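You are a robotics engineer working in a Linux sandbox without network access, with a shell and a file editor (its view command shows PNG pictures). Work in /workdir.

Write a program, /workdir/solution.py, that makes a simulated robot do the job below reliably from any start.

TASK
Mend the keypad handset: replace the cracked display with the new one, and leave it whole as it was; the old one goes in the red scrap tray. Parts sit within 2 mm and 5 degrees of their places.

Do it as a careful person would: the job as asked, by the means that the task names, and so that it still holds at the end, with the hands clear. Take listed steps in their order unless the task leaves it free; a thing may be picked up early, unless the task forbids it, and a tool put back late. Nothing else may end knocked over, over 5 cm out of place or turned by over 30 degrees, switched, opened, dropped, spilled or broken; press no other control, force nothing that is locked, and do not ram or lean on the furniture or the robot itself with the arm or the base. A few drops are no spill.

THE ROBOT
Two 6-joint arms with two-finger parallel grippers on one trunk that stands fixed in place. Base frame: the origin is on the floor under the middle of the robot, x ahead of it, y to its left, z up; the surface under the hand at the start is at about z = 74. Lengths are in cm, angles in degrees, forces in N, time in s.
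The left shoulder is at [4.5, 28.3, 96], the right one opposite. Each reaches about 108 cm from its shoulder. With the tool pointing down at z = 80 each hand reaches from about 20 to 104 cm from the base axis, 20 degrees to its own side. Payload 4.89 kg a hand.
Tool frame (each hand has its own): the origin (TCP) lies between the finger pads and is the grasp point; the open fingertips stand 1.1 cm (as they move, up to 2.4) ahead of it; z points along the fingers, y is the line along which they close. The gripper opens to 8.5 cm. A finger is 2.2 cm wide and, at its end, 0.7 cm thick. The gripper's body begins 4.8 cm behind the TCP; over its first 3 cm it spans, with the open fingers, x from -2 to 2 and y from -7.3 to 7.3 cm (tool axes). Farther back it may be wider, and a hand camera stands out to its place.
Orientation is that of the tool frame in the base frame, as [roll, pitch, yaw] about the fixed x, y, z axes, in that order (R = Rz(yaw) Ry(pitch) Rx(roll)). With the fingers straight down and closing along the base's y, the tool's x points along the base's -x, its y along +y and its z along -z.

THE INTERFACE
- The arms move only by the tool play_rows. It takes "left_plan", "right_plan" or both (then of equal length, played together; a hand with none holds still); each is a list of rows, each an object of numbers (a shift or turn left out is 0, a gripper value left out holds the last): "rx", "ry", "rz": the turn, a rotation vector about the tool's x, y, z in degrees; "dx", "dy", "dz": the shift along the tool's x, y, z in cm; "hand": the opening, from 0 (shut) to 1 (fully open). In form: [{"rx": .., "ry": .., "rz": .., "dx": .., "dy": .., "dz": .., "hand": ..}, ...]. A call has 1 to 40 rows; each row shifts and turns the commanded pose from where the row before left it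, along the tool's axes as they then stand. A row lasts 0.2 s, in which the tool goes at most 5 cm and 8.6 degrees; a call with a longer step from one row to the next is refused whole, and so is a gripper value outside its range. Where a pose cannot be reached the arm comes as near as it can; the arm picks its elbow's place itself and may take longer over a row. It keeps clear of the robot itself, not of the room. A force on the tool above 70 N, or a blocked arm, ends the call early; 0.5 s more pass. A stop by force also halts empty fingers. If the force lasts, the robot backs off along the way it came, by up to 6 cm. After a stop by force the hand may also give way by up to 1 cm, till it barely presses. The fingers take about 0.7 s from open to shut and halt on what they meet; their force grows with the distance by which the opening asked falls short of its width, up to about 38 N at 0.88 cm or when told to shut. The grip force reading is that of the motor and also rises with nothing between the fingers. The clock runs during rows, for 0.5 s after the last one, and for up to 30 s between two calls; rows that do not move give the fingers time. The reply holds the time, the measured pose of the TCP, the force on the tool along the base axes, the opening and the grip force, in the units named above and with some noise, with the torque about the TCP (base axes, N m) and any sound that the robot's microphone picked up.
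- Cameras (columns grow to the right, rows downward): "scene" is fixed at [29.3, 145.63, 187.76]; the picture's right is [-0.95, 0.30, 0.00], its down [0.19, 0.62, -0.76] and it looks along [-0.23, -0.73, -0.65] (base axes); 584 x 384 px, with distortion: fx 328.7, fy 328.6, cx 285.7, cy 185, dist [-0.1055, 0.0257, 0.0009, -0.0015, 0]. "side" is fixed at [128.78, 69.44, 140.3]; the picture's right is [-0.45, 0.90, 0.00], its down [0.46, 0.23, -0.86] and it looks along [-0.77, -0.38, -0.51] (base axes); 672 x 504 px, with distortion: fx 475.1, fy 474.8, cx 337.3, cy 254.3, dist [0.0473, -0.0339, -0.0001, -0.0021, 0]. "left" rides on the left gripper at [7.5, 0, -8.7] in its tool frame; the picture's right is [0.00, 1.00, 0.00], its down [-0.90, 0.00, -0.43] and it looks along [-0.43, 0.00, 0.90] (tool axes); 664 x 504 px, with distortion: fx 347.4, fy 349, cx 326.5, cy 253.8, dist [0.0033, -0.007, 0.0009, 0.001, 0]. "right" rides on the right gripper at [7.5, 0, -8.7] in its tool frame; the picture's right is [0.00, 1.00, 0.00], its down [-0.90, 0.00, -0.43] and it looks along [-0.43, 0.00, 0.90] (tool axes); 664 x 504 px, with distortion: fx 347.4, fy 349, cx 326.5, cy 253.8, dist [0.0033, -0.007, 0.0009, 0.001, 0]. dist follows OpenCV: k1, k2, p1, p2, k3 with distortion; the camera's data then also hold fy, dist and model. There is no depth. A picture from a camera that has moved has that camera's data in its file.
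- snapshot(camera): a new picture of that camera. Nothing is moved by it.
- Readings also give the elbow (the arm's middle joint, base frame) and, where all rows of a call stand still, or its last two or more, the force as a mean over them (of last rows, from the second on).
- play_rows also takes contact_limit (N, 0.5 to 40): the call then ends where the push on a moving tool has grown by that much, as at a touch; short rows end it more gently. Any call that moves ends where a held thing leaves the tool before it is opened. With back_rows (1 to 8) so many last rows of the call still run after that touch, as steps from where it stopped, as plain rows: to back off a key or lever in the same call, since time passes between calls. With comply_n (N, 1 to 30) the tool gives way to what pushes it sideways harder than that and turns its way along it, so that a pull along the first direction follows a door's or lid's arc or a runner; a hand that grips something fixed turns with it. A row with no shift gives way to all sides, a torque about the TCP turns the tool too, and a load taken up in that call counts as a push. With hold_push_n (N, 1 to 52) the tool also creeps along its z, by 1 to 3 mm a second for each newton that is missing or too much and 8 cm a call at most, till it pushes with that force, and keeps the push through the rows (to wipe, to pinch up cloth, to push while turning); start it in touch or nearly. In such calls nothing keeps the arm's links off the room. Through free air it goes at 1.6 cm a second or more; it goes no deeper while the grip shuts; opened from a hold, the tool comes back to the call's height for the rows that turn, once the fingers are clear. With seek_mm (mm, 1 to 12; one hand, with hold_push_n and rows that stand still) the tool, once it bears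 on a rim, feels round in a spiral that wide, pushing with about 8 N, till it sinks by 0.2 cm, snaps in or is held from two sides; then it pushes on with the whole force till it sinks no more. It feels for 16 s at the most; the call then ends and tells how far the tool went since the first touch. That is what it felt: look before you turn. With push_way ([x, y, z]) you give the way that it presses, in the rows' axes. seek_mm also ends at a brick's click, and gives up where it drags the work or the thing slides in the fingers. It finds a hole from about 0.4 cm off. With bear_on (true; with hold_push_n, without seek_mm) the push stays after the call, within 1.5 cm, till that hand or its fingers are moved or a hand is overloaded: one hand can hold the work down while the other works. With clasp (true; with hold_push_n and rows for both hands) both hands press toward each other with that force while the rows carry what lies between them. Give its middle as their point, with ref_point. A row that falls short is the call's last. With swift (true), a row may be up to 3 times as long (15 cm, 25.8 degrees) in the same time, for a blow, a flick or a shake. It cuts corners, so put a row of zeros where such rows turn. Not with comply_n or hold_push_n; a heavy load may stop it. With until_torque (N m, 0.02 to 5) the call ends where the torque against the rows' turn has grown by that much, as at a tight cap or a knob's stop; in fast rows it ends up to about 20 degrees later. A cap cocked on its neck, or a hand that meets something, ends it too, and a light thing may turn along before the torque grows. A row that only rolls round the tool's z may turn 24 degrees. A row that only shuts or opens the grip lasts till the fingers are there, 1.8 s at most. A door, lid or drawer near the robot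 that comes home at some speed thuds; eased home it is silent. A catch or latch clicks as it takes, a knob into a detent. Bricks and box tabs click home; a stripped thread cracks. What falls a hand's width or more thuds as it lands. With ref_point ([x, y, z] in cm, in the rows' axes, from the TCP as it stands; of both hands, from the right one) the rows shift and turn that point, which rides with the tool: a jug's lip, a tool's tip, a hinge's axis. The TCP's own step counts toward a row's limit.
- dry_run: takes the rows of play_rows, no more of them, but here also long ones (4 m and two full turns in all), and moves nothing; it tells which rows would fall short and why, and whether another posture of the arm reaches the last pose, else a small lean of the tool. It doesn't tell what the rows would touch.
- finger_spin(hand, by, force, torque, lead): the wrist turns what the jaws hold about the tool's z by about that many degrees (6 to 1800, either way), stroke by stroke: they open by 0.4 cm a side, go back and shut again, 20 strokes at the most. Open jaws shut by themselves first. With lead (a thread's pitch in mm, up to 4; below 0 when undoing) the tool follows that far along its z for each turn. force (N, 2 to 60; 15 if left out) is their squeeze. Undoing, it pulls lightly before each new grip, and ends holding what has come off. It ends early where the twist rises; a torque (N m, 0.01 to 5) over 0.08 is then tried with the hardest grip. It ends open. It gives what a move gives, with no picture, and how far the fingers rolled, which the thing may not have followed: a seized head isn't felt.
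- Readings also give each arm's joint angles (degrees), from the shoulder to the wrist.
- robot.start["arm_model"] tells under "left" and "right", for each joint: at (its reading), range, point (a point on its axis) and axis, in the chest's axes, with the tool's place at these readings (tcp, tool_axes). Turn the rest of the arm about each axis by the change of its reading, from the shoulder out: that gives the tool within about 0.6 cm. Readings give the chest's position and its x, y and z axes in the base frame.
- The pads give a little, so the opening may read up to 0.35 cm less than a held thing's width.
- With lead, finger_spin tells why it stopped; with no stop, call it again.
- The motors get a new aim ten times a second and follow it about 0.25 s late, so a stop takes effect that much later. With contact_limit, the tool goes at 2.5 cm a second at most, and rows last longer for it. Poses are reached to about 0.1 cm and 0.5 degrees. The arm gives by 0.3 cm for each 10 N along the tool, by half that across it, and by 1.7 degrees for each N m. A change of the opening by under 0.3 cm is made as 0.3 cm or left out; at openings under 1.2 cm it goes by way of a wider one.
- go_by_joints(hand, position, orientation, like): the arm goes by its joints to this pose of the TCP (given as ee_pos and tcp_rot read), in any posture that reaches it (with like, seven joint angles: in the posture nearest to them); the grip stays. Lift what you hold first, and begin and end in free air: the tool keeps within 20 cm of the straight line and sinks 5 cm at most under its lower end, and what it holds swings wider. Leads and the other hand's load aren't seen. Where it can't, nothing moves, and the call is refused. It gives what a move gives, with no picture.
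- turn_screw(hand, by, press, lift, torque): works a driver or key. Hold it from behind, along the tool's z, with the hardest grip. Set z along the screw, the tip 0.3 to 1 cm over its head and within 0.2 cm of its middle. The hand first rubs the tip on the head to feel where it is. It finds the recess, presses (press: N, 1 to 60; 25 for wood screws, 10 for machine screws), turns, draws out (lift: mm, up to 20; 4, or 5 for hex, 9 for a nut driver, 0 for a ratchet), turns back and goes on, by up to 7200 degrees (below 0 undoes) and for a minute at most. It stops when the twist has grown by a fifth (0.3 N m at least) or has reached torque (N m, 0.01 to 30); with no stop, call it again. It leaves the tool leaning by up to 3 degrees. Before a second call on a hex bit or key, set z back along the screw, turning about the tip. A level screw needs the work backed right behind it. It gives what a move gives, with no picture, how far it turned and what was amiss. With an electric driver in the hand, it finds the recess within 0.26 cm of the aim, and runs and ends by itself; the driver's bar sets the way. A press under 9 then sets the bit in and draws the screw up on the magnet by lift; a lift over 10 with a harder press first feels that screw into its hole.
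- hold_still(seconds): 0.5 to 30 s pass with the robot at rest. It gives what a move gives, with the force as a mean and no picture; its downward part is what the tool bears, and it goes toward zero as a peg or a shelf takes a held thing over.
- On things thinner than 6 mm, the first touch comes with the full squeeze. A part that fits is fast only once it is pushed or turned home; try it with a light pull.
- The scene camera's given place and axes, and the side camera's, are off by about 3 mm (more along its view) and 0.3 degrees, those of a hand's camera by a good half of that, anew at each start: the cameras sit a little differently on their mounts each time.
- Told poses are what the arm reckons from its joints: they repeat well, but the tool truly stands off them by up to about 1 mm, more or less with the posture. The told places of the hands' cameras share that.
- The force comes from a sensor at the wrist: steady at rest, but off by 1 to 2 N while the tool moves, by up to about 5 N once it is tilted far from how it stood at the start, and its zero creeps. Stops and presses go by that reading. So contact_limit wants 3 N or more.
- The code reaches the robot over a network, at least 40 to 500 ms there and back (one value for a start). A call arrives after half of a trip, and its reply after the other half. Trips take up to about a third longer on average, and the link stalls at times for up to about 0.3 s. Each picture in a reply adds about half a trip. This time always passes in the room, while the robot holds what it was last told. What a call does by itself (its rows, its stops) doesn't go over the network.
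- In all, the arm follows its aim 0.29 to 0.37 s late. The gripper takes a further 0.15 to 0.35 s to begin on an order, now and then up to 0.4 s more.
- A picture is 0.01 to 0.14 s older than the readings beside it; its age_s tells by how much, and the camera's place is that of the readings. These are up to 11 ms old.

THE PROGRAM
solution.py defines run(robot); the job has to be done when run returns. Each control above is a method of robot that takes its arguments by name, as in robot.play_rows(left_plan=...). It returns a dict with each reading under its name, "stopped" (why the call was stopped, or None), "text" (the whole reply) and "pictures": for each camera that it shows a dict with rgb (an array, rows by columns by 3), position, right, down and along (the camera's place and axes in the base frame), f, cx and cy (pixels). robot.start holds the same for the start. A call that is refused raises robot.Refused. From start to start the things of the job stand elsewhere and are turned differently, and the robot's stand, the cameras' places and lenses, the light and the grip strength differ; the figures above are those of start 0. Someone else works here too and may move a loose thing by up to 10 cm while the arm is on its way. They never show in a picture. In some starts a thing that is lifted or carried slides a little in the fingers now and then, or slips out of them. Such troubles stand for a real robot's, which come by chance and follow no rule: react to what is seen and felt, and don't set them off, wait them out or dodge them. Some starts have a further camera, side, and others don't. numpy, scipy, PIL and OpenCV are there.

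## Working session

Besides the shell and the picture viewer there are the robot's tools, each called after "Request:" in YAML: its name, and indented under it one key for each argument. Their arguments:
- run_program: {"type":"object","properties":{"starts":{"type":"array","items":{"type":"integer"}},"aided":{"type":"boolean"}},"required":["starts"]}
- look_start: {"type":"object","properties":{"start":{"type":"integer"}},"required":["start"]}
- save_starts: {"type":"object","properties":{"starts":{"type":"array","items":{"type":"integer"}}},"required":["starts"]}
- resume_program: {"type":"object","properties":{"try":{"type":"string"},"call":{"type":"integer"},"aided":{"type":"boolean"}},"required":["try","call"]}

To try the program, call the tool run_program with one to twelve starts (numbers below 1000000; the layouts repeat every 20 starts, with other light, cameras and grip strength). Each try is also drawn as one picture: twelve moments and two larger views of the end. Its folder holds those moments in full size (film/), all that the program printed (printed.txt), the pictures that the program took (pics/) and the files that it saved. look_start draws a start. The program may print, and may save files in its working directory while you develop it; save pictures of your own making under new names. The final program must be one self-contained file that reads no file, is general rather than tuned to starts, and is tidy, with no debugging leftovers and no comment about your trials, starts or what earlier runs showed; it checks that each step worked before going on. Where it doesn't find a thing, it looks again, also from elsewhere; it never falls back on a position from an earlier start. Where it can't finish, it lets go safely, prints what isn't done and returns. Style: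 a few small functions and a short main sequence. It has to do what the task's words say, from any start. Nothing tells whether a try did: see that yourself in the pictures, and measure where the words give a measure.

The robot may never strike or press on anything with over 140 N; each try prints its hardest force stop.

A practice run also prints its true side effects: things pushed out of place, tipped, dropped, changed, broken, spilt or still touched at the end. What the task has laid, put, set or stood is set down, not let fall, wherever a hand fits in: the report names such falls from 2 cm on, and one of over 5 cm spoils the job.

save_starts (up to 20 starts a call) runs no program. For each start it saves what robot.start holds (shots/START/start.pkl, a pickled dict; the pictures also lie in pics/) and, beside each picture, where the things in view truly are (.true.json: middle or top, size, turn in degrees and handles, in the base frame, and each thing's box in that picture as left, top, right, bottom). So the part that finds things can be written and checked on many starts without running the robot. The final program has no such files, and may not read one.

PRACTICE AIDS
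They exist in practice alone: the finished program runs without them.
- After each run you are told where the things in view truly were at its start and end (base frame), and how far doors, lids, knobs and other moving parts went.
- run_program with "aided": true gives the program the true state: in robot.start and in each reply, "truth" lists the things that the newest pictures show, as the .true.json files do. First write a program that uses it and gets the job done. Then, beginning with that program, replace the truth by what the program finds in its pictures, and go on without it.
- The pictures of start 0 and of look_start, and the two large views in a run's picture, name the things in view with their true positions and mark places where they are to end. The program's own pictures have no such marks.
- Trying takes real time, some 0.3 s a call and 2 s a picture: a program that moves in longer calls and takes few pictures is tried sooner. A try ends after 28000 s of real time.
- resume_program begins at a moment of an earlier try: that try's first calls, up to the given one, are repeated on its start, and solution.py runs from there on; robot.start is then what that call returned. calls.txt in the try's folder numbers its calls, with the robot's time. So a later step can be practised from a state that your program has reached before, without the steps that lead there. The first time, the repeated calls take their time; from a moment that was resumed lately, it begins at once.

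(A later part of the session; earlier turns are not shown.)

Request:
run_program:
  starts: [1,2,3,7]
  aided: true

```text
start 1: the program ran to its end; ended at 197 s after 158 calls; force stops 0; side effects: none; picture: runs/008_start1/film.png
truly, at the start (base frame, cm): new display middle [44.3, 4.2, 75.8], turned -160.0 degrees; inner frame middle [56.7, 0.5, 78.1], turned -135.0 degrees; key mat middle [54.7, 2.5, 78.7], turned -135.0 degrees; phone body middle [56.8, 0.5, 77.4], turned -135.0 degrees; front cover middle [56.8, 0.5, 78.2], turned -135.0 degrees; cracked display middle [58.9, -1.6, 77.9], turned -135.0 degrees; keypad scrap top [43.3, -13.9, 74.6], turned 46.0 degrees; leaflet middle [83.9, -13.8, 87.3], turned -141.0 degrees; display rest middle [44.3, 4.2, 74.9], turned -160.0 degrees; red scrap tray middle [43.3, -13.9, 75.3], turned 46.0 degrees; black charger middle [74.8, 32.8, 75.0], turned -40.0 degrees
truly, at the end (base frame, cm): new display middle [58.8, -1.6, 77.9], turned -135.0 degrees; inner frame middle [56.7, 0.5, 78.1], turned -135.0 degrees; key mat middle [54.7, 2.5, 78.7], turned -135.0 degrees; phone body middle [56.8, 0.5, 77.4], turned -135.0 degrees; front cover middle [56.8, 0.5, 78.2], turned -135.0 degrees; cracked display middle [43.3, -13.9, 74.8], turned -135.0 degrees; keypad scrap top [43.3, -13.9, 74.6], turned 46.0 degrees; display rest middle [44.3, 4.2, 74.9], turned -160.0 degrees; red scrap tray middle [43.3, -13.9, 75.3], turned 46.0 degrees; leaflet middle [83.9, -13.8, 87.3], turned -141.0 degrees; boxed phone middle [85.4, 22.0, 74.8], turned -47.0 degrees; black charger middle [74.8, 32.8, 75.0], turned -40.0 degrees
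truly, parts that move: brown mailer right inner wall turns from 90 (shut) to 0 (open) degrees: 0 at the start, 0 to 0 on the way, 0 at the end; brown mailer right wall top turns from 90 (shut) to 0 (open) degrees: 0 at the start, 0 to 0 on the way, 0 at the end; brown mailer right outer wall turns from 90 (shut) to 0 (open) degrees: -0 at the start, -0 to -0 on the way, -0 at the end; brown mailer right back ear turns from 90 (shut) to 0 (open) degrees: 0 at the start, 0 to 0 on the way, 0 at the end; brown mailer right front ear turns from 90 (shut) to 0 (open) degrees: -0 at the start, -0 to -0 on the way, -0 at the end; brown mailer right lid wing turns from 90 (shut) to 0 (open) degrees: 0 at the start, 0 to 0 on the way, 0 at the end
[put new display] new display [58.8, -1.6, 77.9] yaw -135.0 tilt 0 rel tool [-0.08  0.01  6.14]
grip inner frame t 129.5 p [63.76, 7.67, 76.54] rot [-180.0, 0.0, 134.9] F [-0.3, 0.1, 0.1] T [-0.02, -0.04, 0.02] open 4.89 gf 32.5 err [-0.04  0.07  0.06] []
[]
   [held inner frame] inner frame [63.8, 7.6, 80.3] yaw -135.0 tilt 0 rel tool [-0.08  0.02  1.91]
   [carried inner frame] inner frame [56.6, 0.4, 80.3] yaw -135.0 tilt 0 rel tool [-0.08 -0.05  1.87]
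STOPPED stopped in row 10 (left hand): the force on the tool changed by as much as was asked; the 
   height over plan 0.07
pushed t 141.0 p [56.66, 0.59, 79.95] rot [180.0, 0.0, 134.9] F [-1.3, 0.6, 4.7] T [0.03, -0.03, 0.01] open 4.89 gf 32.5 err [0.  0.  0.2] []
   height over plan 0.07
   [put inner frame] inner frame [56.7, 0.5, 78.1] yaw -135.0 tilt 0 rel tool [-0.14 -0.03  5.85]
grip key mat t 153.0 p [55.35, 17.49, 76.7] rot [-179.9, 0.0, 134.9] F [-0.4, 0.4, 3.0] T [0.01, 0.07, 0.04] open 3.77 gf 29.7 err [-0.05 -0.01  0.08] []
[]
   [held key mat] key mat [55.4, 17.5, 80.0] yaw -135.0 tilt 0 rel tool [-0.05  0.05  2.17]
   [carried key mat] key mat [54.6, 2.5, 80.0] yaw -135.0 tilt 0 rel tool [-0.01 -0.02  2.14]
STOPPED stopped in row 9 (left hand): the force on the tool changed by as much as was asked; the c
   height over plan 0.17
pushed t 164.5 p [54.62, 2.53, 80.8] rot [180.0, 0.0, 134.9] F [-0.1, 1.0, 2.8] T [-0.09, 0.06, 0.02] open 3.77 gf 30.3 err [ 0.   -0.01  0.11] []
   height over plan 0.08
   [put key mat] key mat [54.7, 2.5, 78.7] yaw -135.0 tilt 0 rel tool [ 0.  -0.   5.3]
grip front cover t 176.9 p [69.23, 12.9, 76.48] rot [180.0, 0.0, 134.9] F [-1.1, 0.3, 2.0] T [0.1, 0.07, 0.07] open 5.59 gf 37.1 err [ 0.03 -0.    0.04] []
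[]
   [held front cover] front cover [69.2, 12.9, 80.6] yaw -135.0 tilt 0 rel tool [ 0.01 -0.01  1.65]
   [carried front cover] front cover [56.8, 0.6, 80.5] yaw -135.0 tilt 0 rel tool [0.01 0.07 1.69]
STOPPED stopped in row 9 (left hand): the force on the tool changed by as much as was asked; the c
   height over plan 0.18
snapped t 192.8 p [56.8, 0.45, 79.89] rot [-180.0, 0.1, 134.9] F [-4.4, 1.2, 20.2] T [0.16, 0.16, 0.02] open 5.59 gf 37.4 err [ 0.03 -0.02  0.87] ['heard: snap']
pushed t 192.8 p [56.8, 0.45, 79.89] rot [-180.0, 0.1, 134.9] F [-4.4, 1.2, 20.2] T [0.16, 0.16, 0.02] open 5.59 gf 37.4 err [ 0.03 -0.02  0.87] ['heard: snap']
   height over plan 0.05
   [put front cover] front cover [56.8, 0.5, 78.2] yaw -135.0 tilt 0 rel tool [0.01 0.04 5.78]

start 2: the program ran to its end; ended at 192 s after 175 calls; force stops 0; side effects: none; picture: runs/008_start2/film.png
truly, at the start (base frame, cm): new display middle [42.8, 3.6, 75.8], turned -106.0 degrees; inner frame middle [63.8, 7.6, 78.1], turned -135.0 degrees; key mat middle [61.8, 9.6, 78.7], turned -135.0 degrees; phone body middle [63.9, 7.6, 77.4], turned -135.0 degrees; front cover middle [63.9, 7.6, 78.2], turned -135.0 degrees; cracked display middle [66.0, 5.4, 77.9], turned -135.0 degrees; keypad scrap top [60.3, -5.9, 74.6], turned -59.0 degrees; leaflet middle [88.0, -12.7, 87.3], turned -140.0 degrees; red scrap tray middle [60.3, -5.9, 75.3], turned -59.0 degrees; black charger middle [81.9, 39.9, 75.0], turned -40.0 degrees; brown mailer right inner wall middle [90.5, 46.3, 74.1], turned to 0.0 degrees (shut 90.0, open 0.0); boxed phone middle [92.5, 29.1, 74.8], turned -47.0 degrees; brown mailer right wall top middle [93.0, 48.8, 74.1], turned to 0.0 degrees (shut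 90.0, open 0.0); display rest middle [42.8, 3.6, 74.9], turned -106.0 degrees; brown mailer right front ear middle [90.4, 58.2, 74.1], turned to -0.0 degrees (shut 90.0, open 0.0); brown mailer right outer wall middle [95.6, 51.4, 74.1], turned to -0.0 degrees (shut 90.0, open 0.0)
truly, at the end (base frame, cm): new display middle [66.0, 5.4, 77.9], turned -135.0 degrees; inner frame middle [63.8, 7.6, 78.1], turned -135.0 degrees; key mat middle [61.8, 9.7, 78.7], turned -135.0 degrees; phone body middle [63.9, 7.6, 77.4], turned -135.0 degrees; front cover middle [63.9, 7.6, 78.2], turned -135.0 degrees; cracked display middle [60.2, -5.9, 74.8], turned -135.0 degrees; keypad scrap top [60.3, -5.9, 74.6], turned -59.0 degrees; red scrap tray middle [60.3, -5.9, 75.3], turned -59.0 degrees; display rest middle [42.8, 3.6, 74.9], turned -106.0 degrees; leaflet middle [88.0, -12.7, 87.3], turned -140.0 degrees; boxed phone middle [92.5, 29.1, 74.8], turned -47.0 degrees; black charger middle [81.9, 39.9, 75.0], turned -40.0 degrees
truly, parts that move: brown mailer right inner wall turns from 90 (shut) to 0 (open) degrees: 0 at the start, 0 to 0 on the way, 0 at the end; brown mailer right wall top turns from 90 (shut) to 0 (open) degrees: 0 at the start, 0 to 0 on the way, 0 at the end; brown mailer right front ear turns from 90 (shut) to 0 (open) degrees: -0 at the start, -0 to -0 on the way, -0 at the end; brown mailer right outer wall turns from 90 (shut) to 0 (open) degrees: -0 at the start, -0 to -0 on the way, -0 at the end; brown mailer right back ear turns from 90 (shut) to 0 (open) degrees: 0 at the start, 0 to 0 on the way, 0 at the end
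new display] new display [66.0, 5.4, 77.9] yaw -135.0 tilt 0 rel tool [-0.08 -0.01  6.09]
grip inner frame t 133.9 p [71.01, 14.66, 76.46] rot [179.8, 0.2, 135.0] F [0.2, 0.2, 0.5] T [-0.02, 0.02, 0.01] open 4.88 gf 33.4 err [ 0.01  0.06 -0.02] []
[]
   [held inner frame] inner frame [71.0, 14.7, 80.4] yaw -135.0 tilt 0 rel tool [0.02 0.05 1.84]
   [carried inner frame] inner frame [63.8, 7.6, 80.4] yaw -135.0 tilt 0 rel tool [-0.01 -0.06  1.84]
STOPPED stopped in row 8 (left hand): the force on the tool changed by as much as was asked; the c
   height over plan 0.21
pushed t 144.0 p [63.81, 7.64, 79.89] rot [179.9, 0.2, 135.0] F [-0.2, -0.7, -0.1] T [0.0, 0.02, -0.01] open 4.88 gf 33.2 err [0.02 0.01 0.  ] []
   height over plan 0.01
   [put inner frame] inner frame [63.8, 7.6, 78.1] yaw -135.0 tilt 0 rel tool [-0.12 -0.16  5.91]
grip key mat t 154.5 p [62.55, 24.62, 76.67] rot [-180.0, 0.2, 135.0] F [0.0, 0.1, 1.1] T [0.0, 0.02, 0.02] open 3.76 gf 31.0 err [0.05 0.02 0.05] []
[]
   [held key mat] key mat [62.5, 24.6, 80.1] yaw -135.0 tilt 0 rel tool [ 0.01 -0.03  2.12]
   [carried key mat] key mat [61.8, 9.6, 80.1] yaw -135.0 tilt 0 rel tool [-0.01 -0.01  2.09]
STOPPED stopped in row 10 (left hand): the force on the tool changed by as much as was asked; the 
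   height over plan 0.05
pushed t 165.2 p [61.81, 9.65, 80.76] rot [179.9, 0.2, 135.0] F [-1.3, 1.1, 4.3] T [-0.05, 0.0, 0.01] open 3.76 gf 31.2 err [0.   0.   0.19] []
   height over plan 0.04
   [put key mat] key mat [61.8, 9.6, 78.7] yaw -135.0 tilt 0 rel tool [-0.06 -0.01  5.26]
grip front cover t 176.4 p [76.29, 20.04, 76.57] rot [180.0, 0.2, 135.0] F [-0.1, 0.5, 0.0] T [-0.08, -0.01, 0.01] open 5.6 gf 38.4 err [-0.01  0.04  0.13] []
[]
   [held front cover] front cover [76.3, 20.1, 80.5] yaw -135.0 tilt 0 rel tool [0.02 0.06 1.74]
   [carried front cover] front cover [63.8, 7.7, 80.2] yaw -135.0 tilt 2 rel tool [ 0.06 -0.04  1.99]
STOPPED stopped in row 3 (left hand): the force on the tool changed by as much as was asked; the c
   height over plan 0.67
snapped t 189.0 p [63.88, 7.54, 80.22] rot [-179.9, 0.4, 135.0] F [-8.1, -0.5, 11.2] T [-0.13, 0.03, 0.05] open 5.6 gf 38.6 err [-0.04 -0.02  0.51] ['heard: snap']
pushed t 189.0 p [63.88, 7.54, 80.22] rot [-179.9, 0.4, 135.0] F [-8.1, -0.5, 11.2] T [-0.13, 0.03, 0.05] open 5.6 gf 38.6 err [-0.04 -0.02  0.51] ['heard: snap']
   height over plan 0.38
   [put front cover] front cover [63.9, 7.6, 78.2] yaw -135.0 tilt 0 rel tool [-0.03 -0.15  5.83]

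start 3: the program ran to its end; ended at 219 s after 202 calls; force stops 0; side effects: none; picture: runs/008_start3/film.png
truly, at the start (base frame, cm): new display middle [50.4, 5.9, 75.8], turned -169.0 degrees; inner frame middle [63.8, 0.5, 78.1], turned -135.0 degrees; key mat middle [61.8, 2.5, 78.7], turned -135.0 degrees; phone body middle [63.9, 0.5, 77.4], turned -135.0 degrees; front cover middle [63.9, 0.5, 78.2], turned -135.0 degrees; cracked display middle [66.0, -1.6, 77.9], turned -135.0 degrees; keypad scrap top [52.0, -13.5, 74.6], turned -50.0 degrees; leaflet middle [88.4, -18.3, 87.3], turned -134.0 degrees; black charger middle [81.9, 32.8, 75.0], turned -40.0 degrees; display rest middle [50.4, 5.9, 74.9], turned -169.0 degrees; red scrap tray middle [52.0, -13.5, 75.3], turned -50.0 degrees; boxed phone middle [92.5, 22.0, 74.8], turned -47.0 degrees; brown mailer right inner wall middle [90.5, 39.3, 74.1], turned to 0.0 degrees (shut 90.0, open 0.0); brown mailer right wall top middle [93.0, 41.7, 74.1], turned to 0.0 degrees (shut 90.0, open 0.0)
truly, at the end (base frame, cm): new display middle [66.0, -1.6, 77.9], turned -135.0 degrees; inner frame middle [63.8, 0.5, 78.1], turned -135.0 degrees; key mat middle [61.7, 2.5, 78.8], turned -133.0 degrees; phone body middle [63.9, 0.5, 77.4], turned -135.0 degrees; front cover middle [63.9, 0.5, 78.6], turned -135.0 degrees; cracked display middle [52.1, -13.6, 74.8], turned -135.0 degrees; keypad scrap top [52.0, -13.5, 74.6], turned -50.0 degrees; display rest middle [50.4, 5.9, 74.9], turned -169.0 degrees; red scrap tray middle [52.0, -13.5, 75.3], turned -50.0 degrees; leaflet middle [88.4, -18.3, 87.3], turned -134.0 degrees; boxed phone middle [92.5, 22.0, 74.8],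 turned -47.0 degrees; black charger middle [81.9, 32.8, 75.0], turned -40.0 degrees
truly, parts that move: brown mailer right inner wall turns from 90 (shut) to 0 (open) degrees: 0 at the start, 0 to 0 on the way, 0 at the end; brown mailer right wall top turns from 90 (shut) to 0 (open) degrees: 0 at the start, 0 to 0 on the way, 0 at the end; brown mailer right outer wall turns from 90 (shut) to 0 (open) degrees: -0 at the start, -0 to -0 on the way, -0 at the end; brown mailer right back ear turns from 90 (shut) to 0 (open) degrees: 0 at the start, 0 to 0 on the way, 0 at the end; brown mailer right front ear turns from 90 (shut) to 0 (open) degrees: -0 at the start, -0 to -0 on the way, -0 at the end; brown mailer right lid wing turns from 90 (shut) to 0 (open) degrees: 0 at the start, 0 to 0 on the way, 0 at the end
17] []
   height over plan 0.59
   [put inner frame] inner frame [63.8, 0.5, 78.1] yaw -135.0 tilt 0 rel tool [-0.04 -0.08  5.88]
grip key mat t 158.8 p [62.45, 17.51, 76.68] rot [-179.8, 0.1, 135.2] F [-0.5, 0.5, 3.5] T [0.03, 0.03, 0.01] open 3.75 gf 29.4 err [-0.05  0.01  0.06] []
[]
   [held key mat] key mat [62.4, 17.4, 80.0] yaw -135.0 tilt 0 rel tool [-0.07 -0.1   2.11]
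STOPPED stopped in row 7 (left hand): the held thing left the tool; the commanded pose is now the 
stopped in row 7 (left hand): the held thing left the tool; the commanded pose is now the measured one
LOST t 165.1 p [61.71, 2.51, 82.15] rot [-179.8, -0.1, 135.2] F [-0.3, 0.6, 0.0] T [-0.09, -0.02, -0.01] open 2.75 gf 1.7 err [0. 0. 0.] ['stopped in row 7 (left hand): the held thing left the tool; the commanded pose is now the measured one']
   [lost key mat] key mat [62.0, 3.3, 78.8] yaw -135.0 tilt 3 rel tool [0.35 0.78 3.36]
grip key mat t 175.8 p [61.99, 3.3, 80.81] rot [-179.9, -0.1, 135.2] F [0.7, 1.1, 1.1] T [-0.08, -0.01, 0.0] open 3.95 gf 36.6 err [-0.01  0.    0.09] []
[]
   [held key mat] key mat [62.1, 3.3, 80.7] yaw -135.0 tilt 16 rel tool [-0.09  0.09  1.5 ]
   [carried key mat] key mat [61.8, 2.5, 80.7] yaw -135.0 tilt 16 rel tool [-0.03  0.05  1.48]
STOPPED stopped in row 11 (left hand): the force on the tool changed by as much as was asked; the 
   height over plan 0.01
pushed t 185.1 p [61.76, 2.46, 80.72] rot [-179.9, 0.0, 135.2] F [-1.5, 1.3, 4.8] T [-0.03, -0.03, 0.02] open 3.95 gf 36.6 err [-0.01  0.    0.19] []
   height over plan -0.00
   [put key mat] key mat [61.7, 2.4, 78.8] yaw -135.0 tilt 3 rel tool [-0.12 -0.06  5.15]
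grip front cover t 196.3 p [76.03, 12.78, 76.37] rot [-179.7, -0.1, 136.1] F [0.0, 0.6, 0.2] T [-0.1, 0.03, -0.01] open 5.6 gf 36.2 err [-0.07  0.08 -0.07] []
[]
   [held front cover] front cover [76.1, 12.6, 80.6] yaw -134.0 tilt 0 rel tool [-0.19 -0.05  1.54]
   [carried front cover] front cover [63.9, 0.4, 80.7] yaw -135.0 tilt 0 rel tool [-0.1  -0.09  1.5 ]
STOPPED stopped in row 5 (left hand): the force on the tool changed by as much as was asked; the c
   height over plan 0.61
pushed t 215.5 p [63.9, 0.62, 79.96] rot [-179.5, 0.2, 135.2] F [-7.2, 3.1, 35.2] T [-0.07, 0.37, 0.0] open 5.6 gf 36.9 err [ 0.03 -0.1   1.71] []
   height over plan 0.12
   [put front cover] key mat [61.7, 2.5, 78.8] yaw -133.0 tilt 2 rel tool [ 2.93 -0.21  5.22]
   [put front cover] front cover [63.9, 0.5, 78.6] yaw -135.0 tilt 3 rel tool [-0.04 -0.08  5.41]

start 7: the program ran to its end; ended at 193 s after 177 calls; force stops 1, the hardest at 70 N; side effects: none; picture: runs/008_start7/film.png
truly, at the start (base frame, cm): new display middle [33.6, -8.2, 75.8], turned -67.0 degrees; inner frame middle [44.7, 10.5, 78.1], turned -90.0 degrees; key mat middle [41.9, 10.5, 78.7], turned -90.0 degrees; phone body middle [44.8, 10.5, 77.4], turned -90.0 degrees; front cover middle [44.8, 10.5, 78.2], turned -90.0 degrees; cracked display middle [47.8, 10.5, 77.9], turned -90.0 degrees; keypad scrap top [52.1, 0.6, 74.6], turned -18.0 degrees; red scrap tray middle [52.1, 0.6, 75.3], turned -18.0 degrees; boxed phone middle [49.8, 46.0, 74.8], turned -2.0 degrees; leaflet middle [75.1, 7.8, 87.3], turned -96.0 degrees; display rest middle [33.6, -8.2, 74.9], turned -67.0 degrees; black charger middle [34.7, 46.1, 75.0], turned 5.0 degrees; brown mailer right lid wing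 middle [53.4, 65.9, 74.1], turned to 0.0 degrees (shut 90.0, open 0.0); brown mailer right inner wall middle [36.3, 56.8, 74.1], turned to 0.0 degrees (shut 90.0, open 0.0)
truly, at the end (base frame, cm): new display middle [47.8, 10.5, 77.9], turned -90.0 degrees; inner frame middle [44.7, 10.5, 78.1], turned -90.0 degrees; key mat middle [41.9, 10.5, 78.7], turned -90.0 degrees; phone body middle [44.8, 10.5, 77.4], turned -90.0 degrees; front cover middle [44.8, 10.5, 78.2], turned -90.0 degrees; cracked display middle [52.1, 0.6, 74.8], turned -90.0 degrees; keypad scrap top [52.1, 0.6, 74.6], turned -18.0 degrees; red scrap tray middle [52.1, 0.6, 75.3], turned -18.0 degrees; display rest middle [33.6, -8.2, 74.9], turned -67.0 degrees; leaflet middle [75.1, 7.8, 87.3], turned -96.0 degrees; boxed phone middle [49.8, 46.0, 74.8], turned -2.0 degrees; black charger middle [34.7, 46.1, 75.0], turned 5.0 degrees
truly, parts that move: brown mailer right lid wing turns from 90 (shut) to 0 (open) degrees: 0 at the start, 0 to 0 on the way, 0 at the end; brown mailer right inner wall turns from 90 (shut) to 0 (open) degrees: 0 at the start, 0 to 0 on the way, 0 at the end; brown mailer right wall top turns from 90 (shut) to 0 (open) degrees: 0 at the start, 0 to 0 on the way, 0 at the end; brown mailer right outer wall turns from 90 (shut) to 0 (open) degrees: -0 at the start, -0 to -0 on the way, -0 at the end; brown mailer right back ear turns from 90 (shut) to 0 (open) degrees: 0 at the start, 0 to 0 on the way, 0 at the end; brown mailer right front ear turns from 90 (shut) to 0 (open) degrees: -0 at the start, -0 to -0 on the way, -0 at the end
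aw -90.0 tilt 0 rel tool [ 0.04 -0.02  1.82]
   [carried inner frame] inner frame [44.7, 10.5, 80.4] yaw -90.0 tilt 0 rel tool [-0.05 -0.02  1.84]
STOPPED stopped in row 8 (left hand): the force on the tool changed by as much as was asked; the c
   height over plan 0.30
pushed t 145.2 p [44.72, 10.53, 80.05] rot [-179.7, -0.1, 179.7] F [3.5, -1.6, 1.4] T [-0.03, -0.03, -0.02] open 4.92 gf 33.8 err [ 0.   -0.03  0.07] ['stops so far: 1, the hardest at 70 N']
   height over plan 0.17
   [put inner frame] inner frame [44.7, 10.5, 78.1] yaw -90.0 tilt 0 rel tool [-0.08 -0.05  5.88]
grip key mat t 155.0 p [31.73, 21.5, 76.68] rot [179.8, -0.1, 179.7] F [-0.1, 0.2, 0.6] T [-0.02, 0.01, 0.0] open 3.76 gf 31.8 err [-0.07  0.    0.06] ['stops so far: 1, the hardest at 70 N']
['stops so far: 1, the hardest at 70 N']
   [held key mat] key mat [31.7, 21.5, 80.1] yaw -90.0 tilt 0 rel tool [0.   0.   2.11]
   [carried key mat] key mat [41.9, 10.5, 80.0] yaw -90.0 tilt 0 rel tool [-0.06 -0.02  2.16]
STOPPED stopped in row 8 (left hand): the force on the tool changed by as much as was asked; the c
   height over plan 0.19
pushed t 165.1 p [41.78, 10.55, 80.89] rot [179.8, -0.1, 179.7] F [-0.3, 0.3, 5.4] T [0.07, 0.1, 0.0] open 3.76 gf 31.9 err [ 0.01 -0.01  0.18] ['stops so far: 1, the hardest at 70 N']
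   height over plan 0.17
   [put key mat] key mat [41.9, 10.5, 78.7] yaw -90.0 tilt 0 rel tool [-0.06 -0.02  5.32]
grip front cover t 175.7 p [44.69, 27.98, 76.47] rot [179.8, -0.2, 179.7] F [0.0, 0.2, 0.3] T [0.01, -0.02, 0.0] open 5.6 gf 39.4 err [-0.01 -0.02  0.03] ['stops so far: 1, the hardest at 70 N']
['stops so far: 1, the hardest at 70 N']
   [held front cover] front cover [44.7, 28.0, 80.6] yaw -90.0 tilt 0 rel tool [0.   0.06 1.62]
   [carried front cover] front cover [44.7, 10.5, 80.6] yaw -90.0 tilt 0 rel tool [-0.02  0.04  1.59]
STOPPED stopped in row 7 (left hand): the force on the tool changed by as much as was asked; the c
   height over plan 0.34
snapped t 189.6 p [44.8, 10.48, 79.87] rot [179.8, -0.1, 179.7] F [-2.9, 5.4, 18.3] T [0.13, 0.17, 0.0] open 5.6 gf 39.7 err [0.02 0.05 0.69] ['heard: snap', 'stops so far: 1, the hardest at 70 N']
pushed t 189.6 p [44.8, 10.48, 79.87] rot [179.8, -0.1, 179.7] F [-2.9, 5.4, 18.3] T [0.13, 0.17, 0.0] open 5.6 gf 39.7 err [0.02 0.05 0.69] ['heard: snap', 'stops so far: 1, the hardest at 70 N']
   height over plan 0.03
   [put front cover] front cover [44.8, 10.5, 78.2] yaw -90.0 tilt 0 rel tool [-0.1   0.07  5.86]
```

```bash
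cd /workdir; for d in runs/008_*; do echo == $d; grep -v "STOPPED stopped in row.*force on the tool changed" $d/printed.txt | cut -c1-200 | sed 's/ rot .* F / F /; s/ T \[[^]]*\]//'; done
```

```text
== runs/008_start1
grip front cover t 20.0 p [56.8, 0.46, 79.87] F [0.1, 0.6, 0.4] open 5.59 gf 37.1 err [ 0.   -0.04  0.03] []
['heard: pop']
   [held front cover] front cover [56.8, 0.5, 80.5] yaw -135.0 tilt 0 rel tool [0.02 0.04 1.66]
   [carried front cover] front cover [69.2, 12.9, 80.6] yaw -135.0 tilt 0 rel tool [ 0.01 -0.01  1.62]
   height over plan 0.03
   [put front cover] front cover [69.2, 12.9, 74.8] yaw -135.0 tilt 0 rel tool [0.   0.03 9.16]
grip key mat t 41.2 p [54.7, 2.49, 80.83] F [-0.6, 0.7, 3.8] open 3.77 gf 32.1 err [ 0.   -0.01  0.11] []
[]
   [held key mat] key mat [54.6, 2.5, 80.0] yaw -135.0 tilt 0 rel tool [ 0.03 -0.04  2.18]
   [carried key mat] key mat [55.4, 17.4, 80.0] yaw -135.0 tilt 0 rel tool [-0.02 -0.04  2.18]
   height over plan 0.08
   [put key mat] key mat [55.4, 17.5, 74.5] yaw -135.0 tilt 0 rel tool [-0.    0.01  9.49]
grip inner frame t 62.3 p [56.69, 0.54, 79.91] F [2.1, 1.6, 0.0] open 4.91 gf 30.0 err [-0.01  0.04  0.03] []
[]
   [held inner frame] inner frame [56.7, 0.5, 80.4] yaw -135.0 tilt 0 rel tool [-0.02  0.02  1.83]
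   [carried inner frame] inner frame [63.9, 7.6, 80.4] yaw -135.0 tilt 0 rel tool [-0.07  0.03  1.81]
   height over plan 0.03
   [put inner frame] inner frame [63.8, 7.6, 74.6] yaw -135.0 tilt 0 rel tool [-0.03 -0.03  9.37]
grip cracked display t 83.4 p [58.91, -1.6, 79.91] F [-0.4, 0.4, 0.1] open 3.8 gf 37.7 err [ 0.01 -0.    0.  ] []
[]
   [held cracked display] cracked display [58.9, -1.6, 80.1] yaw -135.0 tilt 0 rel tool [-0.04 -0.    2.12]
   [carried cracked display] cracked display [43.3, -13.9, 80.1] yaw -135.0 tilt 0 rel tool [-0.05  0.04  2.05]
   height over plan -0.03
   [put cracked display] cracked display [43.3, -13.9, 74.8] yaw -135.0 tilt 0 rel tool [-0.12  0.06  9.2 ]
grip new display t 105.1 p [44.25, 4.2, 77.96] F [-0.2, -0.2, 0.5] open 3.8 gf 30.4 err [-0.05 -0.    0.05] []
[]
   [held new display] new display [44.2, 4.2, 80.1] yaw -160.0 tilt 0 rel tool [-0.02 -0.02  2.1 ]
   [carried new display] new display [58.9, -1.6, 80.1] yaw -135.0 tilt 0 rel tool [-0.    0.04  2.08]
   height over plan 0.06
pushed t 117.9 p [58.92, -1.64, 79.96] F [0.7, 2.2, 8.7] open 3.8 gf 30.9 err [ 0.   -0.02  0.39] []
   height over plan 0.05
   [put new display] new display [58.8, -1.6, 77.9] yaw -135.0 tilt 0 rel tool [-0.08  0.01  6.14]
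grip inner frame t 129.5 p [63.76, 7.67, 76.54] F [-0.3, 0.1, 0.1] open 4.89 gf 32.5 err [-0.04  0.07  0.06] []
[]
   [held inner frame] inner frame [63.8, 7.6, 80.3] yaw -135.0 tilt 0 rel tool [-0.08  0.02  1.91]
   [carried inner frame] inner frame [56.6, 0.4, 80.3] yaw -135.0 tilt 0 rel tool [-0.08 -0.05  1.87]
   height over plan 0.07
pushed t 141.0 p [56.66, 0.59, 79.95] F [-1.3, 0.6, 4.7] open 4.89 gf 32.5 err [0.  0.  0.2] []
   height over plan 0.07
   [put inner frame] inner frame [56.7, 0.5, 78.1] yaw -135.0 tilt 0 rel tool [-0.14 -0.03  5.85]
grip key mat t 153.0 p [55.35, 17.49, 76.7] F [-0.4, 0.4, 3.0] open 3.77 gf 29.7 err [-0.05 -0.01  0.08] []
[]
   [held key mat] key mat [55.4, 17.5, 80.0] yaw -135.0 tilt 0 rel tool [-0.05  0.05  2.17]
   [carried key mat] key mat [54.6, 2.5, 80.0] yaw -135.0 tilt 0 rel tool [-0.01 -0.02  2.14]
   height over plan 0.17
pushed t 164.5 p [54.62, 2.53, 80.8] F [-0.1, 1.0, 2.8] open 3.77 gf 30.3 err [ 0.   -0.01  0.11] []
   height over plan 0.08
   [put key mat] key mat [54.7, 2.5, 78.7] yaw -135.0 tilt 0 rel tool [ 0.  -0.   5.3]
grip front cover t 176.9 p [69.23, 12.9, 76.48] F [-1.1, 0.3, 2.0] open 5.59 gf 37.1 err [ 0.03 -0.    0.04] []
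[]
   [held front cover] front cover [69.2, 12.9, 80.6] yaw -135.0 tilt 0 rel tool [ 0.01 -0.01  1.65]
   [carried front cover] front cover [56.8, 0.6, 80.5] yaw -135.0 tilt 0 rel tool [0.01 0.07 1.69]
   height over plan 0.18
snapped t 192.8 p [56.8, 0.45, 79.89] F [-4.4, 1.2, 20.2] open 5.59 gf 37.4 err [ 0.03 -0.02  0.87] ['heard: snap']
pushed t 192.8 p [56.8, 0.45, 79.89] F [-4.4, 1.2, 20.2] open 5.59 gf 37.4 err [ 0.03 -0.02  0.87] ['heard: snap']
   height over plan 0.05
   [put front cover] front cover [56.8, 0.5, 78.2] yaw -135.0 tilt 0 rel tool [0.01 0.04 5.78]
== runs/008_start2
grip front cover t 19.5 p [63.86, 7.54, 79.89] F [-2.0, -1.6, 0.3] open 5.6 gf 38.2 err [-0.04 -0.06  0.05] []
['heard: pop']
   [held front cover] front cover [63.9, 7.6, 80.5] yaw -135.0 tilt 0 rel tool [-0.02 -0.05  1.7 ]
   [carried front cover] front cover [76.3, 20.0, 80.6] yaw -135.0 tilt 1 rel tool [-0.05  0.    1.63]
   height over plan 0.49
   [put front cover] front cover [76.3, 20.0, 74.8] yaw -135.0 tilt 0 rel tool [-0.12 -0.02  9.14]
grip key mat t 37.7 p [61.78, 9.65, 80.78] F [-0.6, 0.6, 2.2] open 3.76 gf 32.6 err [-0.02  0.05  0.06] []
[]
   [held key mat] key mat [61.8, 9.6, 80.1] yaw -135.0 tilt 0 rel tool [-0.03 -0.02  2.14]
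   [carried key mat] key mat [62.6, 24.6, 80.0] yaw -135.0 tilt 0 rel tool [-0.04 -0.02  2.18]
   height over plan 0.05
   [put key mat] key mat [62.5, 24.6, 74.5] yaw -135.0 tilt 0 rel tool [-0.02  0.03  9.47]
grip inner frame t 56.7 p [63.76, 7.55, 79.92] F [0.8, 0.8, 0.1] open 4.88 gf 30.5 err [-0.04 -0.05  0.04] []
[]
   [held inner frame] inner frame [63.8, 7.6, 80.4] yaw -135.0 tilt 0 rel tool [-0.02  0.05  1.86]
   [carried inner frame] inner frame [70.9, 14.7, 80.3] yaw -135.0 tilt 0 rel tool [0.06 0.02 1.92]
   height over plan 0.04
   [put inner frame] inner frame [71.0, 14.6, 74.6] yaw -135.0 tilt 0 rel tool [-0.05 -0.    9.35]
grip cracked display t 75.9 p [65.95, 5.38, 79.89] F [0.3, 0.3, 0.3] open 3.8 gf 38.1 err [-0.05 -0.02 -0.02] []
[]
   [held cracked display] cracked display [65.9, 5.4, 80.2] yaw -135.0 tilt 0 rel tool [ 0.03 -0.02  2.04]
   [carried cracked display] cracked display [60.2, -5.9, 80.1] yaw -135.0 tilt 0 rel tool [-0.02 -0.04  2.07]
   height over plan -0.02
   [put cracked display] cracked display [60.2, -5.9, 74.8] yaw -135.0 tilt 0 rel tool [ 0.03 -0.14  9.15]
grip new display t 95.7 p [42.84, 3.63, 77.92] F [0.1, 0.2, 0.4] open 3.8 gf 30.8 err [0.04 0.03 0.01] []
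[]
   [held new display] new display [42.8, 3.7, 80.1] yaw -106.0 tilt 0 rel tool [0.01 0.06 2.07]
   [carried new display] new display [65.3, 5.3, 78.2] yaw -132.0 tilt 3 rel tool [ 0.44 -0.66  3.95]
STOPPED stopped in row 1 (left hand): the held thing left the tool; the commanded pose is now the 
stopped in row 1 (left hand): the held thing left the tool; the commanded pose is now the measured one
LOST t 103.1 p [66.15, 5.45, 81.79] F [-0.3, 0.0, 0.1] open 2.89 gf 0.0 err [0. 0. 0.] ['stopped in row 1 (left hand): the held thing left the tool; the 
   [lost new display] new display [65.3, 5.3, 78.0] yaw -132.0 tilt 4 rel tool [ 0.52 -0.73  3.79]
grip new display t 114.2 p [65.28, 5.33, 79.98] F [0.3, 0.3, 0.3] open 3.8 gf 32.2 err [-0.02  0.03  0.07] []
[]
   [held new display] new display [65.3, 5.3, 80.2] yaw -132.0 tilt 3 rel tool [-0.04 -0.01  1.97]
   [carried new display] new display [66.0, 5.4, 80.2] yaw -135.0 tilt 3 rel tool [-0.05 -0.02  1.99]
   height over plan 0.16
pushed t 123.8 p [65.98, 5.44, 79.93] F [-1.7, 1.0, 4.7] open 3.8 gf 32.4 err [0.02 0.03 0.26] []
   height over plan 0.02
   [put new display] new display [66.0, 5.4, 77.9] yaw -135.0 tilt 0 rel tool [-0.08 -0.01  6.09]
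grip inner frame t 133.9 p [71.01, 14.66, 76.46] F [0.2, 0.2, 0.5] open 4.88 gf 33.4 err [ 0.01  0.06 -0.02] []
[]
   [held inner frame] inner frame [71.0, 14.7, 80.4] yaw -135.0 tilt 0 rel tool [0.02 0.05 1.84]
   [carried inner frame] inner frame [63.8, 7.6, 80.4] yaw -135.0 tilt 0 rel tool [-0.01 -0.06  1.84]
   height over plan 0.21
pushed t 144.0 p [63.81, 7.64, 79.89] F [-0.2, -0.7, -0.1] open 4.88 gf 33.2 err [0.02 0.01 0.  ] []
   height over plan 0.01
   [put inner frame] inner frame [63.8, 7.6, 78.1] yaw -135.0 tilt 0 rel tool [-0.12 -0.16  5.91]
grip key mat t 154.5 p [62.55, 24.62, 76.67] F [0.0, 0.1, 1.1] open 3.76 gf 31.0 err [0.05 0.02 0.05] []
[]
   [held key mat] key mat [62.5, 24.6, 80.1] yaw -135.0 tilt 0 rel tool [ 0.01 -0.03  2.12]
   [carried key mat] key mat [61.8, 9.6, 80.1] yaw -135.0 tilt 0 rel tool [-0.01 -0.01  2.09]
   height over plan 0.05
pushed t 165.2 p [61.81, 9.65, 80.76] F [-1.3, 1.1, 4.3] open 3.76 gf 31.2 err [0.   0.   0.19] []
   height over plan 0.04
   [put key mat] key mat [61.8, 9.6, 78.7] yaw -135.0 tilt 0 rel tool [-0.06 -0.01  5.26]
grip front cover t 176.4 p [76.29, 20.04, 76.57] F [-0.1, 0.5, 0.0] open 5.6 gf 38.4 err [-0.01  0.04  0.13] []
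[]
   [held front cover] front cover [76.3, 20.1, 80.5] yaw -135.0 tilt 0 rel tool [0.02 0.06 1.74]
   [carried front cover] front cover [63.8, 7.7, 80.2] yaw -135.0 tilt 2 rel tool [ 0.06 -0.04  1.99]
   height over plan 0.67
snapped t 189.0 p [63.88, 7.54, 80.22] F [-8.1, -0.5, 11.2] open 5.6 gf 38.6 err [-0.04 -0.02  0.51] ['heard: snap']
pushed t 189.0 p [63.88, 7.54, 80.22] F [-8.1, -0.5, 11.2] open 5.6 gf 38.6 err [-0.04 -0.02  0.51] ['heard: snap']
   height over plan 0.38
   [put front cover] front cover [63.9, 7.6, 78.2] yaw -135.0 tilt 0 rel tool [-0.03 -0.15  5.83]
== runs/008_start3
grip front cover t 18.9 p [63.9, 0.51, 79.86] F [0.6, 0.5, 0.4] open 5.6 gf 36.2 err [0.   0.01 0.02] []
['heard: pop']
   [held front cover] front cover [63.9, 0.5, 80.6] yaw -135.0 tilt 0 rel tool [ 0.01 -0.05  1.6 ]
   [carried front cover] front cover [76.2, 12.9, 80.5] yaw -135.0 tilt 0 rel tool [ 0.04 -0.09  1.69]
   height over plan 0.01
   [put front cover] front cover [76.3, 12.9, 74.8] yaw -135.0 tilt 0 rel tool [ 0.04 -0.05  9.12]
grip key mat t 38.0 p [61.8, 2.5, 80.78] F [0.2, 0.6, 2.8] open 3.75 gf 31.6 err [0.   0.   0.06] []
[]
   [held key mat] key mat [61.7, 2.5, 80.1] yaw -135.0 tilt 0 rel tool [ 0.02 -0.06  2.14]
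   [carried key mat] key mat [62.5, 17.5, 80.0] yaw -135.0 tilt 0 rel tool [-0.02 -0.02  2.15]
   height over plan 0.05
   [put key mat] key mat [62.5, 17.5, 74.5] yaw -135.0 tilt 0 rel tool [-0.1  -0.01  9.47]
grip inner frame t 57.4 p [63.8, 0.57, 79.9] F [1.9, 2.2, 0.9] open 4.88 gf 30.0 err [0.   0.07 0.02] []
[]
   [held inner frame] inner frame [63.8, 0.4, 80.4] yaw -135.0 tilt 0 rel tool [-0.11 -0.06  1.75]
STOPPED stopped in row 5 (left hand): the held thing left the tool; the commanded pose is now the 
stopped in row 5 (left hand): the held thing left the tool; the commanded pose is now the measured one
LOST t 62.5 p [70.9, 7.63, 82.18] F [0.0, 0.2, 0.1] open 4.05 gf 0.1 err [0. 0. 0.] ['stopped in row 5 (left hand): the held thing left the tool; the comma
   [lost inner frame] inner frame [69.6, 5.9, 74.9] yaw -134.0 tilt 5 rel tool [-0.29 -2.12  7.3 ]
grip inner frame t 74.0 p [69.57, 5.85, 77.03] F [-2.1, 1.4, 7.0] open 4.75 gf 35.1 err [-0.04 -0.07  0.3 ] []
[]
   [held inner frame] inner frame [69.6, 5.9, 80.0] yaw -134.0 tilt 5 rel tool [ 0.03 -0.03  2.17]
   [carried inner frame] inner frame [70.9, 7.6, 79.9] yaw -135.0 tilt 5 rel tool [ 0.03 -0.03  2.17]
   height over plan 0.56
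   [put inner frame] inner frame [70.9, 7.6, 74.6] yaw -135.0 tilt 0 rel tool [ 0.15 -0.    9.4 ]
grip cracked display t 91.3 p [66.02, -1.66, 79.93] F [0.3, 0.2, 0.6] open 3.8 gf 31.0 err [ 0.02 -0.06  0.02] []
[]
   [held cracked display] cracked display [65.9, -1.7, 80.1] yaw -135.0 tilt 0 rel tool [ 0.04 -0.08  2.1 ]
   [carried cracked display] cracked display [51.9, -13.6, 80.2] yaw -135.0 tilt 0 rel tool [ 0.06 -0.13  2.11]
   height over plan 0.01
   [put cracked display] cracked display [52.1, -13.6, 74.8] yaw -135.0 tilt 0 rel tool [-0.13 -0.16  9.16]
grip new display t 111.6 p [50.41, 5.89, 77.87] F [0.4, 0.5, 0.9] open 3.8 gf 29.5 err [ 0.01 -0.01 -0.04] []
[]
   [held new display] new display [50.3, 6.0, 80.1] yaw -169.0 tilt 0 rel tool [ 0.06 -0.01  2.04]
   [carried new display] new display [65.9, -1.6, 80.1] yaw -135.0 tilt 0 rel tool [ 0.07 -0.1   2.01]
   height over plan 0.17
pushed t 122.8 p [66.1, -1.57, 80.05] F [-1.0, -0.8, 8.1] open 3.8 gf 29.5 err [-0.02 -0.03  0.37] []
   height over plan 0.14
   [put new display] new display [66.0, -1.6, 77.9] yaw -135.0 tilt 0 rel tool [ 0.02 -0.07  6.09]
   [around inner frame] inner frame [76.4, 3.7, 74.6] yaw -133.0 tilt 0 rel tool [-6.68  1.12  2.33]
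grip inner frame t 139.0 p [76.43, 3.71, 77.0] F [0.8, 2.2, 5.3] open 4.6 gf 27.9 err [ 0.04 -0.01  0.31] []
[]
   [held inner frame] inner frame [76.4, 3.6, 79.8] yaw -134.0 tilt 1 rel tool [-0.05 -0.07  2.37]
   [held inner frame] front cover [76.1, 12.7, 74.8] yaw -134.0 tilt 0 rel tool [6.4  6.38 7.35]
   [carried inner frame] inner frame [63.7, 0.4, 79.9] yaw -135.0 tilt 1 rel tool [-0.01 -0.09  2.31]
   height over plan 0.62
pushed t 148.4 p [63.86, 0.56, 80.47] F [-1.5, 1.5, 3.9] open 4.6 gf 27.8 err [0.   0.   0.17] []
   height over plan 0.59
   [put inner frame] inner frame [63.8, 0.5, 78.1] yaw -135.0 tilt 0 rel tool [-0.04 -0.08  5.88]
grip key mat t 158.8 p [62.45, 17.51, 76.68] F [-0.5, 0.5, 3.5] open 3.75 gf 29.4 err [-0.05  0.01  0.06] []
[]
   [held key mat] key mat [62.4, 17.4, 80.0] yaw -135.0 tilt 0 rel tool [-0.07 -0.1   2.11]
STOPPED stopped in row 7 (left hand): the held thing left the tool; the commanded pose is now the 
stopped in row 7 (left hand): the held thing left the tool; the commanded pose is now the measured one
LOST t 165.1 p [61.71, 2.51, 82.15] F [-0.3, 0.6, 0.0] open 2.75 gf 1.7 err [0. 0. 0.] ['stopped in row 7 (left hand): the held thing left the tool; t
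   [lost key mat] key mat [62.0, 3.3, 78.8] yaw -135.0 tilt 3 rel tool [0.35 0.78 3.36]
grip key mat t 175.8 p [61.99, 3.3, 80.81] F [0.7, 1.1, 1.1] open 3.95 gf 36.6 err [-0.01  0.    0.09] []
[]
   [held key mat] key mat [62.1, 3.3, 80.7] yaw -135.0 tilt 16 rel tool [-0.09  0.09  1.5 ]
   [carried key mat] key mat [61.8, 2.5, 80.7] yaw -135.0 tilt 16 rel tool [-0.03  0.05  1.48]
   height over plan 0.01
pushed t 185.1 p [61.76, 2.46, 80.72] F [-1.5, 1.3, 4.8] open 3.95 gf 36.6 err [-0.01  0.    0.19] []
   height over plan -0.00
   [put key mat] key mat [61.7, 2.4, 78.8] yaw -135.0 tilt 3 rel tool [-0.12 -0.06  5.15]
grip front cover t 196.3 p [76.03, 12.78, 76.37] F [0.0, 0.6, 0.2] open 5.6 gf 36.2 err [-0.07  0.08 -0.07] []
[]
   [held front cover] front cover [76.1, 12.6, 80.6] yaw -134.0 tilt 0 rel tool [-0.19 -0.05  1.54]
   [carried front cover] front cover [63.9, 0.4, 80.7] yaw -135.0 tilt 0 rel tool [-0.1  -0.09  1.5 ]
   height over plan 0.61
pushed t 215.5 p [63.9, 0.62, 79.96] F [-7.2, 3.1, 35.2] open 5.6 gf 36.9 err [ 0.03 -0.1   1.71] []
   height over plan 0.12
   [put front cover] key mat [61.7, 2.5, 78.8] yaw -133.0 tilt 2 rel tool [ 2.93 -0.21  5.22]
   [put front cover] front cover [63.9, 0.5, 78.6] yaw -135.0 tilt 3 rel tool [-0.04 -0.08  5.41]
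== runs/008_start7
grip front cover t 17.9 p [44.75, 10.49, 79.87] F [0.0, 0.0, 0.4] open 5.6 gf 38.7 err [-0.05 -0.01  0.03] []
['heard: pop']
   [held front cover] front cover [44.8, 10.5, 80.6] yaw -90.0 tilt 0 rel tool [-0.03  0.02  1.63]
   [carried front cover] front cover [44.8, 28.0, 80.6] yaw -90.0 tilt 0 rel tool [-0.08  0.03  1.61]
   height over plan 0.03
   [put front cover] front cover [44.7, 28.0, 74.8] yaw -90.0 tilt 0 rel tool [-0.01  0.03  9.2 ]
grip key mat t 36.3 p [41.95, 10.44, 80.76] F [0.4, 0.1, 1.2] open 3.76 gf 34.0 err [ 0.05 -0.06  0.04] []
[]
   [held key mat] key mat [41.9, 10.5, 80.1] yaw -90.0 tilt 0 rel tool [0.01 0.05 2.09]
   [carried key mat] key mat [31.7, 21.4, 80.0] yaw -90.0 tilt 0 rel tool [ 0.07 -0.04  2.1 ]
STOPPED stopped in row 12 (left hand): the force on the tool passed its limit at 70 N (the reading
stopped in row 12 (left hand): the force on the tool passed its limit at 70 N (the readings are from after the stop); the commanded pose is now the measured one
LOST t 45.7 p [31.89, 21.43, 76.66] F [0.8, 0.2, 0.6] open 3.76 gf 33.7 err [0. 0. 0.] ['stops so far: 1, the hardest at 70 N', 'stopped in row 12 (left
   [lost key mat] key mat [31.9, 21.4, 74.6] yaw -90.0 tilt 0 rel tool [ 0.02 -0.03  2.08]
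grip key mat t 56.4 p [31.96, 21.4, 76.68] F [0.3, 0.6, 0.3] open 3.76 gf 32.2 err [0.06 0.   0.06] ['stops so far: 1, the hardest at 70 N']
['stops so far: 1, the hardest at 70 N']
   [held key mat] key mat [31.8, 21.4, 80.1] yaw -90.0 tilt 0 rel tool [0.12 0.02 2.09]
   height over plan 0.06
   [put key mat] key mat [31.8, 21.5, 74.5] yaw -90.0 tilt 0 rel tool [0.13 0.02 9.49]
grip inner frame t 74.4 p [44.9, 10.47, 79.83] F [0.0, 0.9, 0.5] open 4.88 gf 32.4 err [ 0.1  -0.03 -0.05] ['stops so far: 1, the hardest at 70 N']
['stops so far: 1, the hardest at 70 N']
   [held inner frame] inner frame [44.7, 10.5, 80.4] yaw -90.0 tilt 0 rel tool [0.14 0.01 1.73]
   [carried inner frame] inner frame [44.7, 20.5, 80.4] yaw -90.0 tilt 0 rel tool [0.19 0.01 1.76]
   height over plan -0.08
   [put inner frame] inner frame [44.9, 20.5, 74.6] yaw -90.0 tilt 0 rel tool [ 0.14 -0.03  9.41]
grip cracked display t 94.5 p [47.82, 10.5, 79.95] F [0.4, 0.3, 0.0] open 3.8 gf 39.3 err [0.02 0.   0.04] ['stops so far: 1, the hardest at 70 N']
['stops so far: 1, the hardest at 70 N']
   [held cracked display] cracked display [47.8, 10.5, 80.1] yaw -90.0 tilt 0 rel tool [0.05 0.03 2.07]
   [carried cracked display] cracked display [52.1, 0.6, 80.1] yaw -90.0 tilt 0 rel tool [-0.02 -0.    2.07]
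   height over plan 0.04
   [put cracked display] cracked display [52.1, 0.6, 74.8] yaw -90.0 tilt 0 rel tool [-0.03  0.    9.17]
grip new display t 113.3 p [33.58, -8.16, 77.95] F [0.1, 0.1, 0.8] open 3.8 gf 32.6 err [-0.02  0.04  0.04] ['stops so far: 1, the hardest at 70 N']
['stops so far: 1, the hardest at 70 N']
   [held new display] new display [33.6, -8.2, 80.1] yaw -67.0 tilt 0 rel tool [ 0.01 -0.01  2.13]
   [carried new display] new display [47.8, 10.5, 80.1] yaw -90.0 tilt 0 rel tool [ 0.02 -0.02  2.12]
   height over plan 0.17
pushed t 125.1 p [47.83, 10.55, 79.94] F [-3.4, -1.7, 6.8] open 3.8 gf 32.6 err [-0.02  0.05  0.26] ['stops so far: 1, the hardest at 70 N']
   height over plan 0.03
   [put new display] new display [47.8, 10.5, 77.9] yaw -90.0 tilt 0 rel tool [-0.   -0.01  6.14]
grip inner frame t 135.1 p [44.91, 20.52, 76.5] F [0.5, 0.2, 0.3] open 4.92 gf 34.4 err [0.01 0.02 0.02] ['stops so far: 1, the hardest at 70 N']
['stops so far: 1, the hardest at 70 N']
   [held inner frame] inner frame [44.8, 20.5, 80.4] yaw -90.0 tilt 0 rel tool [ 0.04 -0.02  1.82]
   [carried inner frame] inner frame [44.7, 10.5, 80.4] yaw -90.0 tilt 0 rel tool [-0.05 -0.02  1.84]
   height over plan 0.30
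pushed t 145.2 p [44.72, 10.53, 80.05] F [3.5, -1.6, 1.4] open 4.92 gf 33.8 err [ 0.   -0.03  0.07] ['stops so far: 1, the hardest at 70 N']
   height over plan 0.17
   [put inner frame] inner frame [44.7, 10.5, 78.1] yaw -90.0 tilt 0 rel tool [-0.08 -0.05  5.88]
grip key mat t 155.0 p [31.73, 21.5, 76.68] F [-0.1, 0.2, 0.6] open 3.76 gf 31.8 err [-0.07  0.    0.06] ['stops so far: 1, the hardest at 70 N']
['stops so far: 1, the hardest at 70 N']
   [held key mat] key mat [31.7, 21.5, 80.1] yaw -90.0 tilt 0 rel tool [0.   0.   2.11]
   [carried key mat] key mat [41.9, 10.5, 80.0] yaw -90.0 tilt 0 rel tool [-0.06 -0.02  2.16]
   height over plan 0.19
pushed t 165.1 p [41.78, 10.55, 80.89] F [-0.3, 0.3, 5.4] open 3.76 gf 31.9 err [ 0.01 -0.01  0.18] ['stops so far: 1, the hardest at 70 N']
   height over plan 0.17
   [put key mat] key mat [41.9, 10.5, 78.7] yaw -90.0 tilt 0 rel tool [-0.06 -0.02  5.32]
grip front cover t 175.7 p [44.69, 27.98, 76.47] F [0.0, 0.2, 0.3] open 5.6 gf 39.4 err [-0.01 -0.02  0.03] ['stops so far: 1, the hardest at 70 N']
['stops so far: 1, the hardest at 70 N']
   [held front cover] front cover [44.7, 28.0, 80.6] yaw -90.0 tilt 0 rel tool [0.   0.06 1.62]
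   [carried front cover] front cover [44.7, 10.5, 80.6] yaw -90.0 tilt 0 rel tool [-0.02  0.04  1.59]
   height over plan 0.34
snapped t 189.6 p [44.8, 10.48, 79.87] F [-2.9, 5.4, 18.3] open 5.6 gf 39.7 err [0.02 0.05 0.69] ['heard: snap', 'stops so far: 1, the hardest at 70 N']
pushed t 189.6 p [44.8, 10.48, 79.87] F [-2.9, 5.4, 18.3] open 5.6 gf 39.7 err [0.02 0.05 0.69] ['heard: snap', 'stops so far: 1, the hardest at 70 N']
   height over plan 0.03
   [put front cover] front cover [44.8, 10.5, 78.2] yaw -90.0 tilt 0 rel tool [-0.1   0.07  5.86]
```

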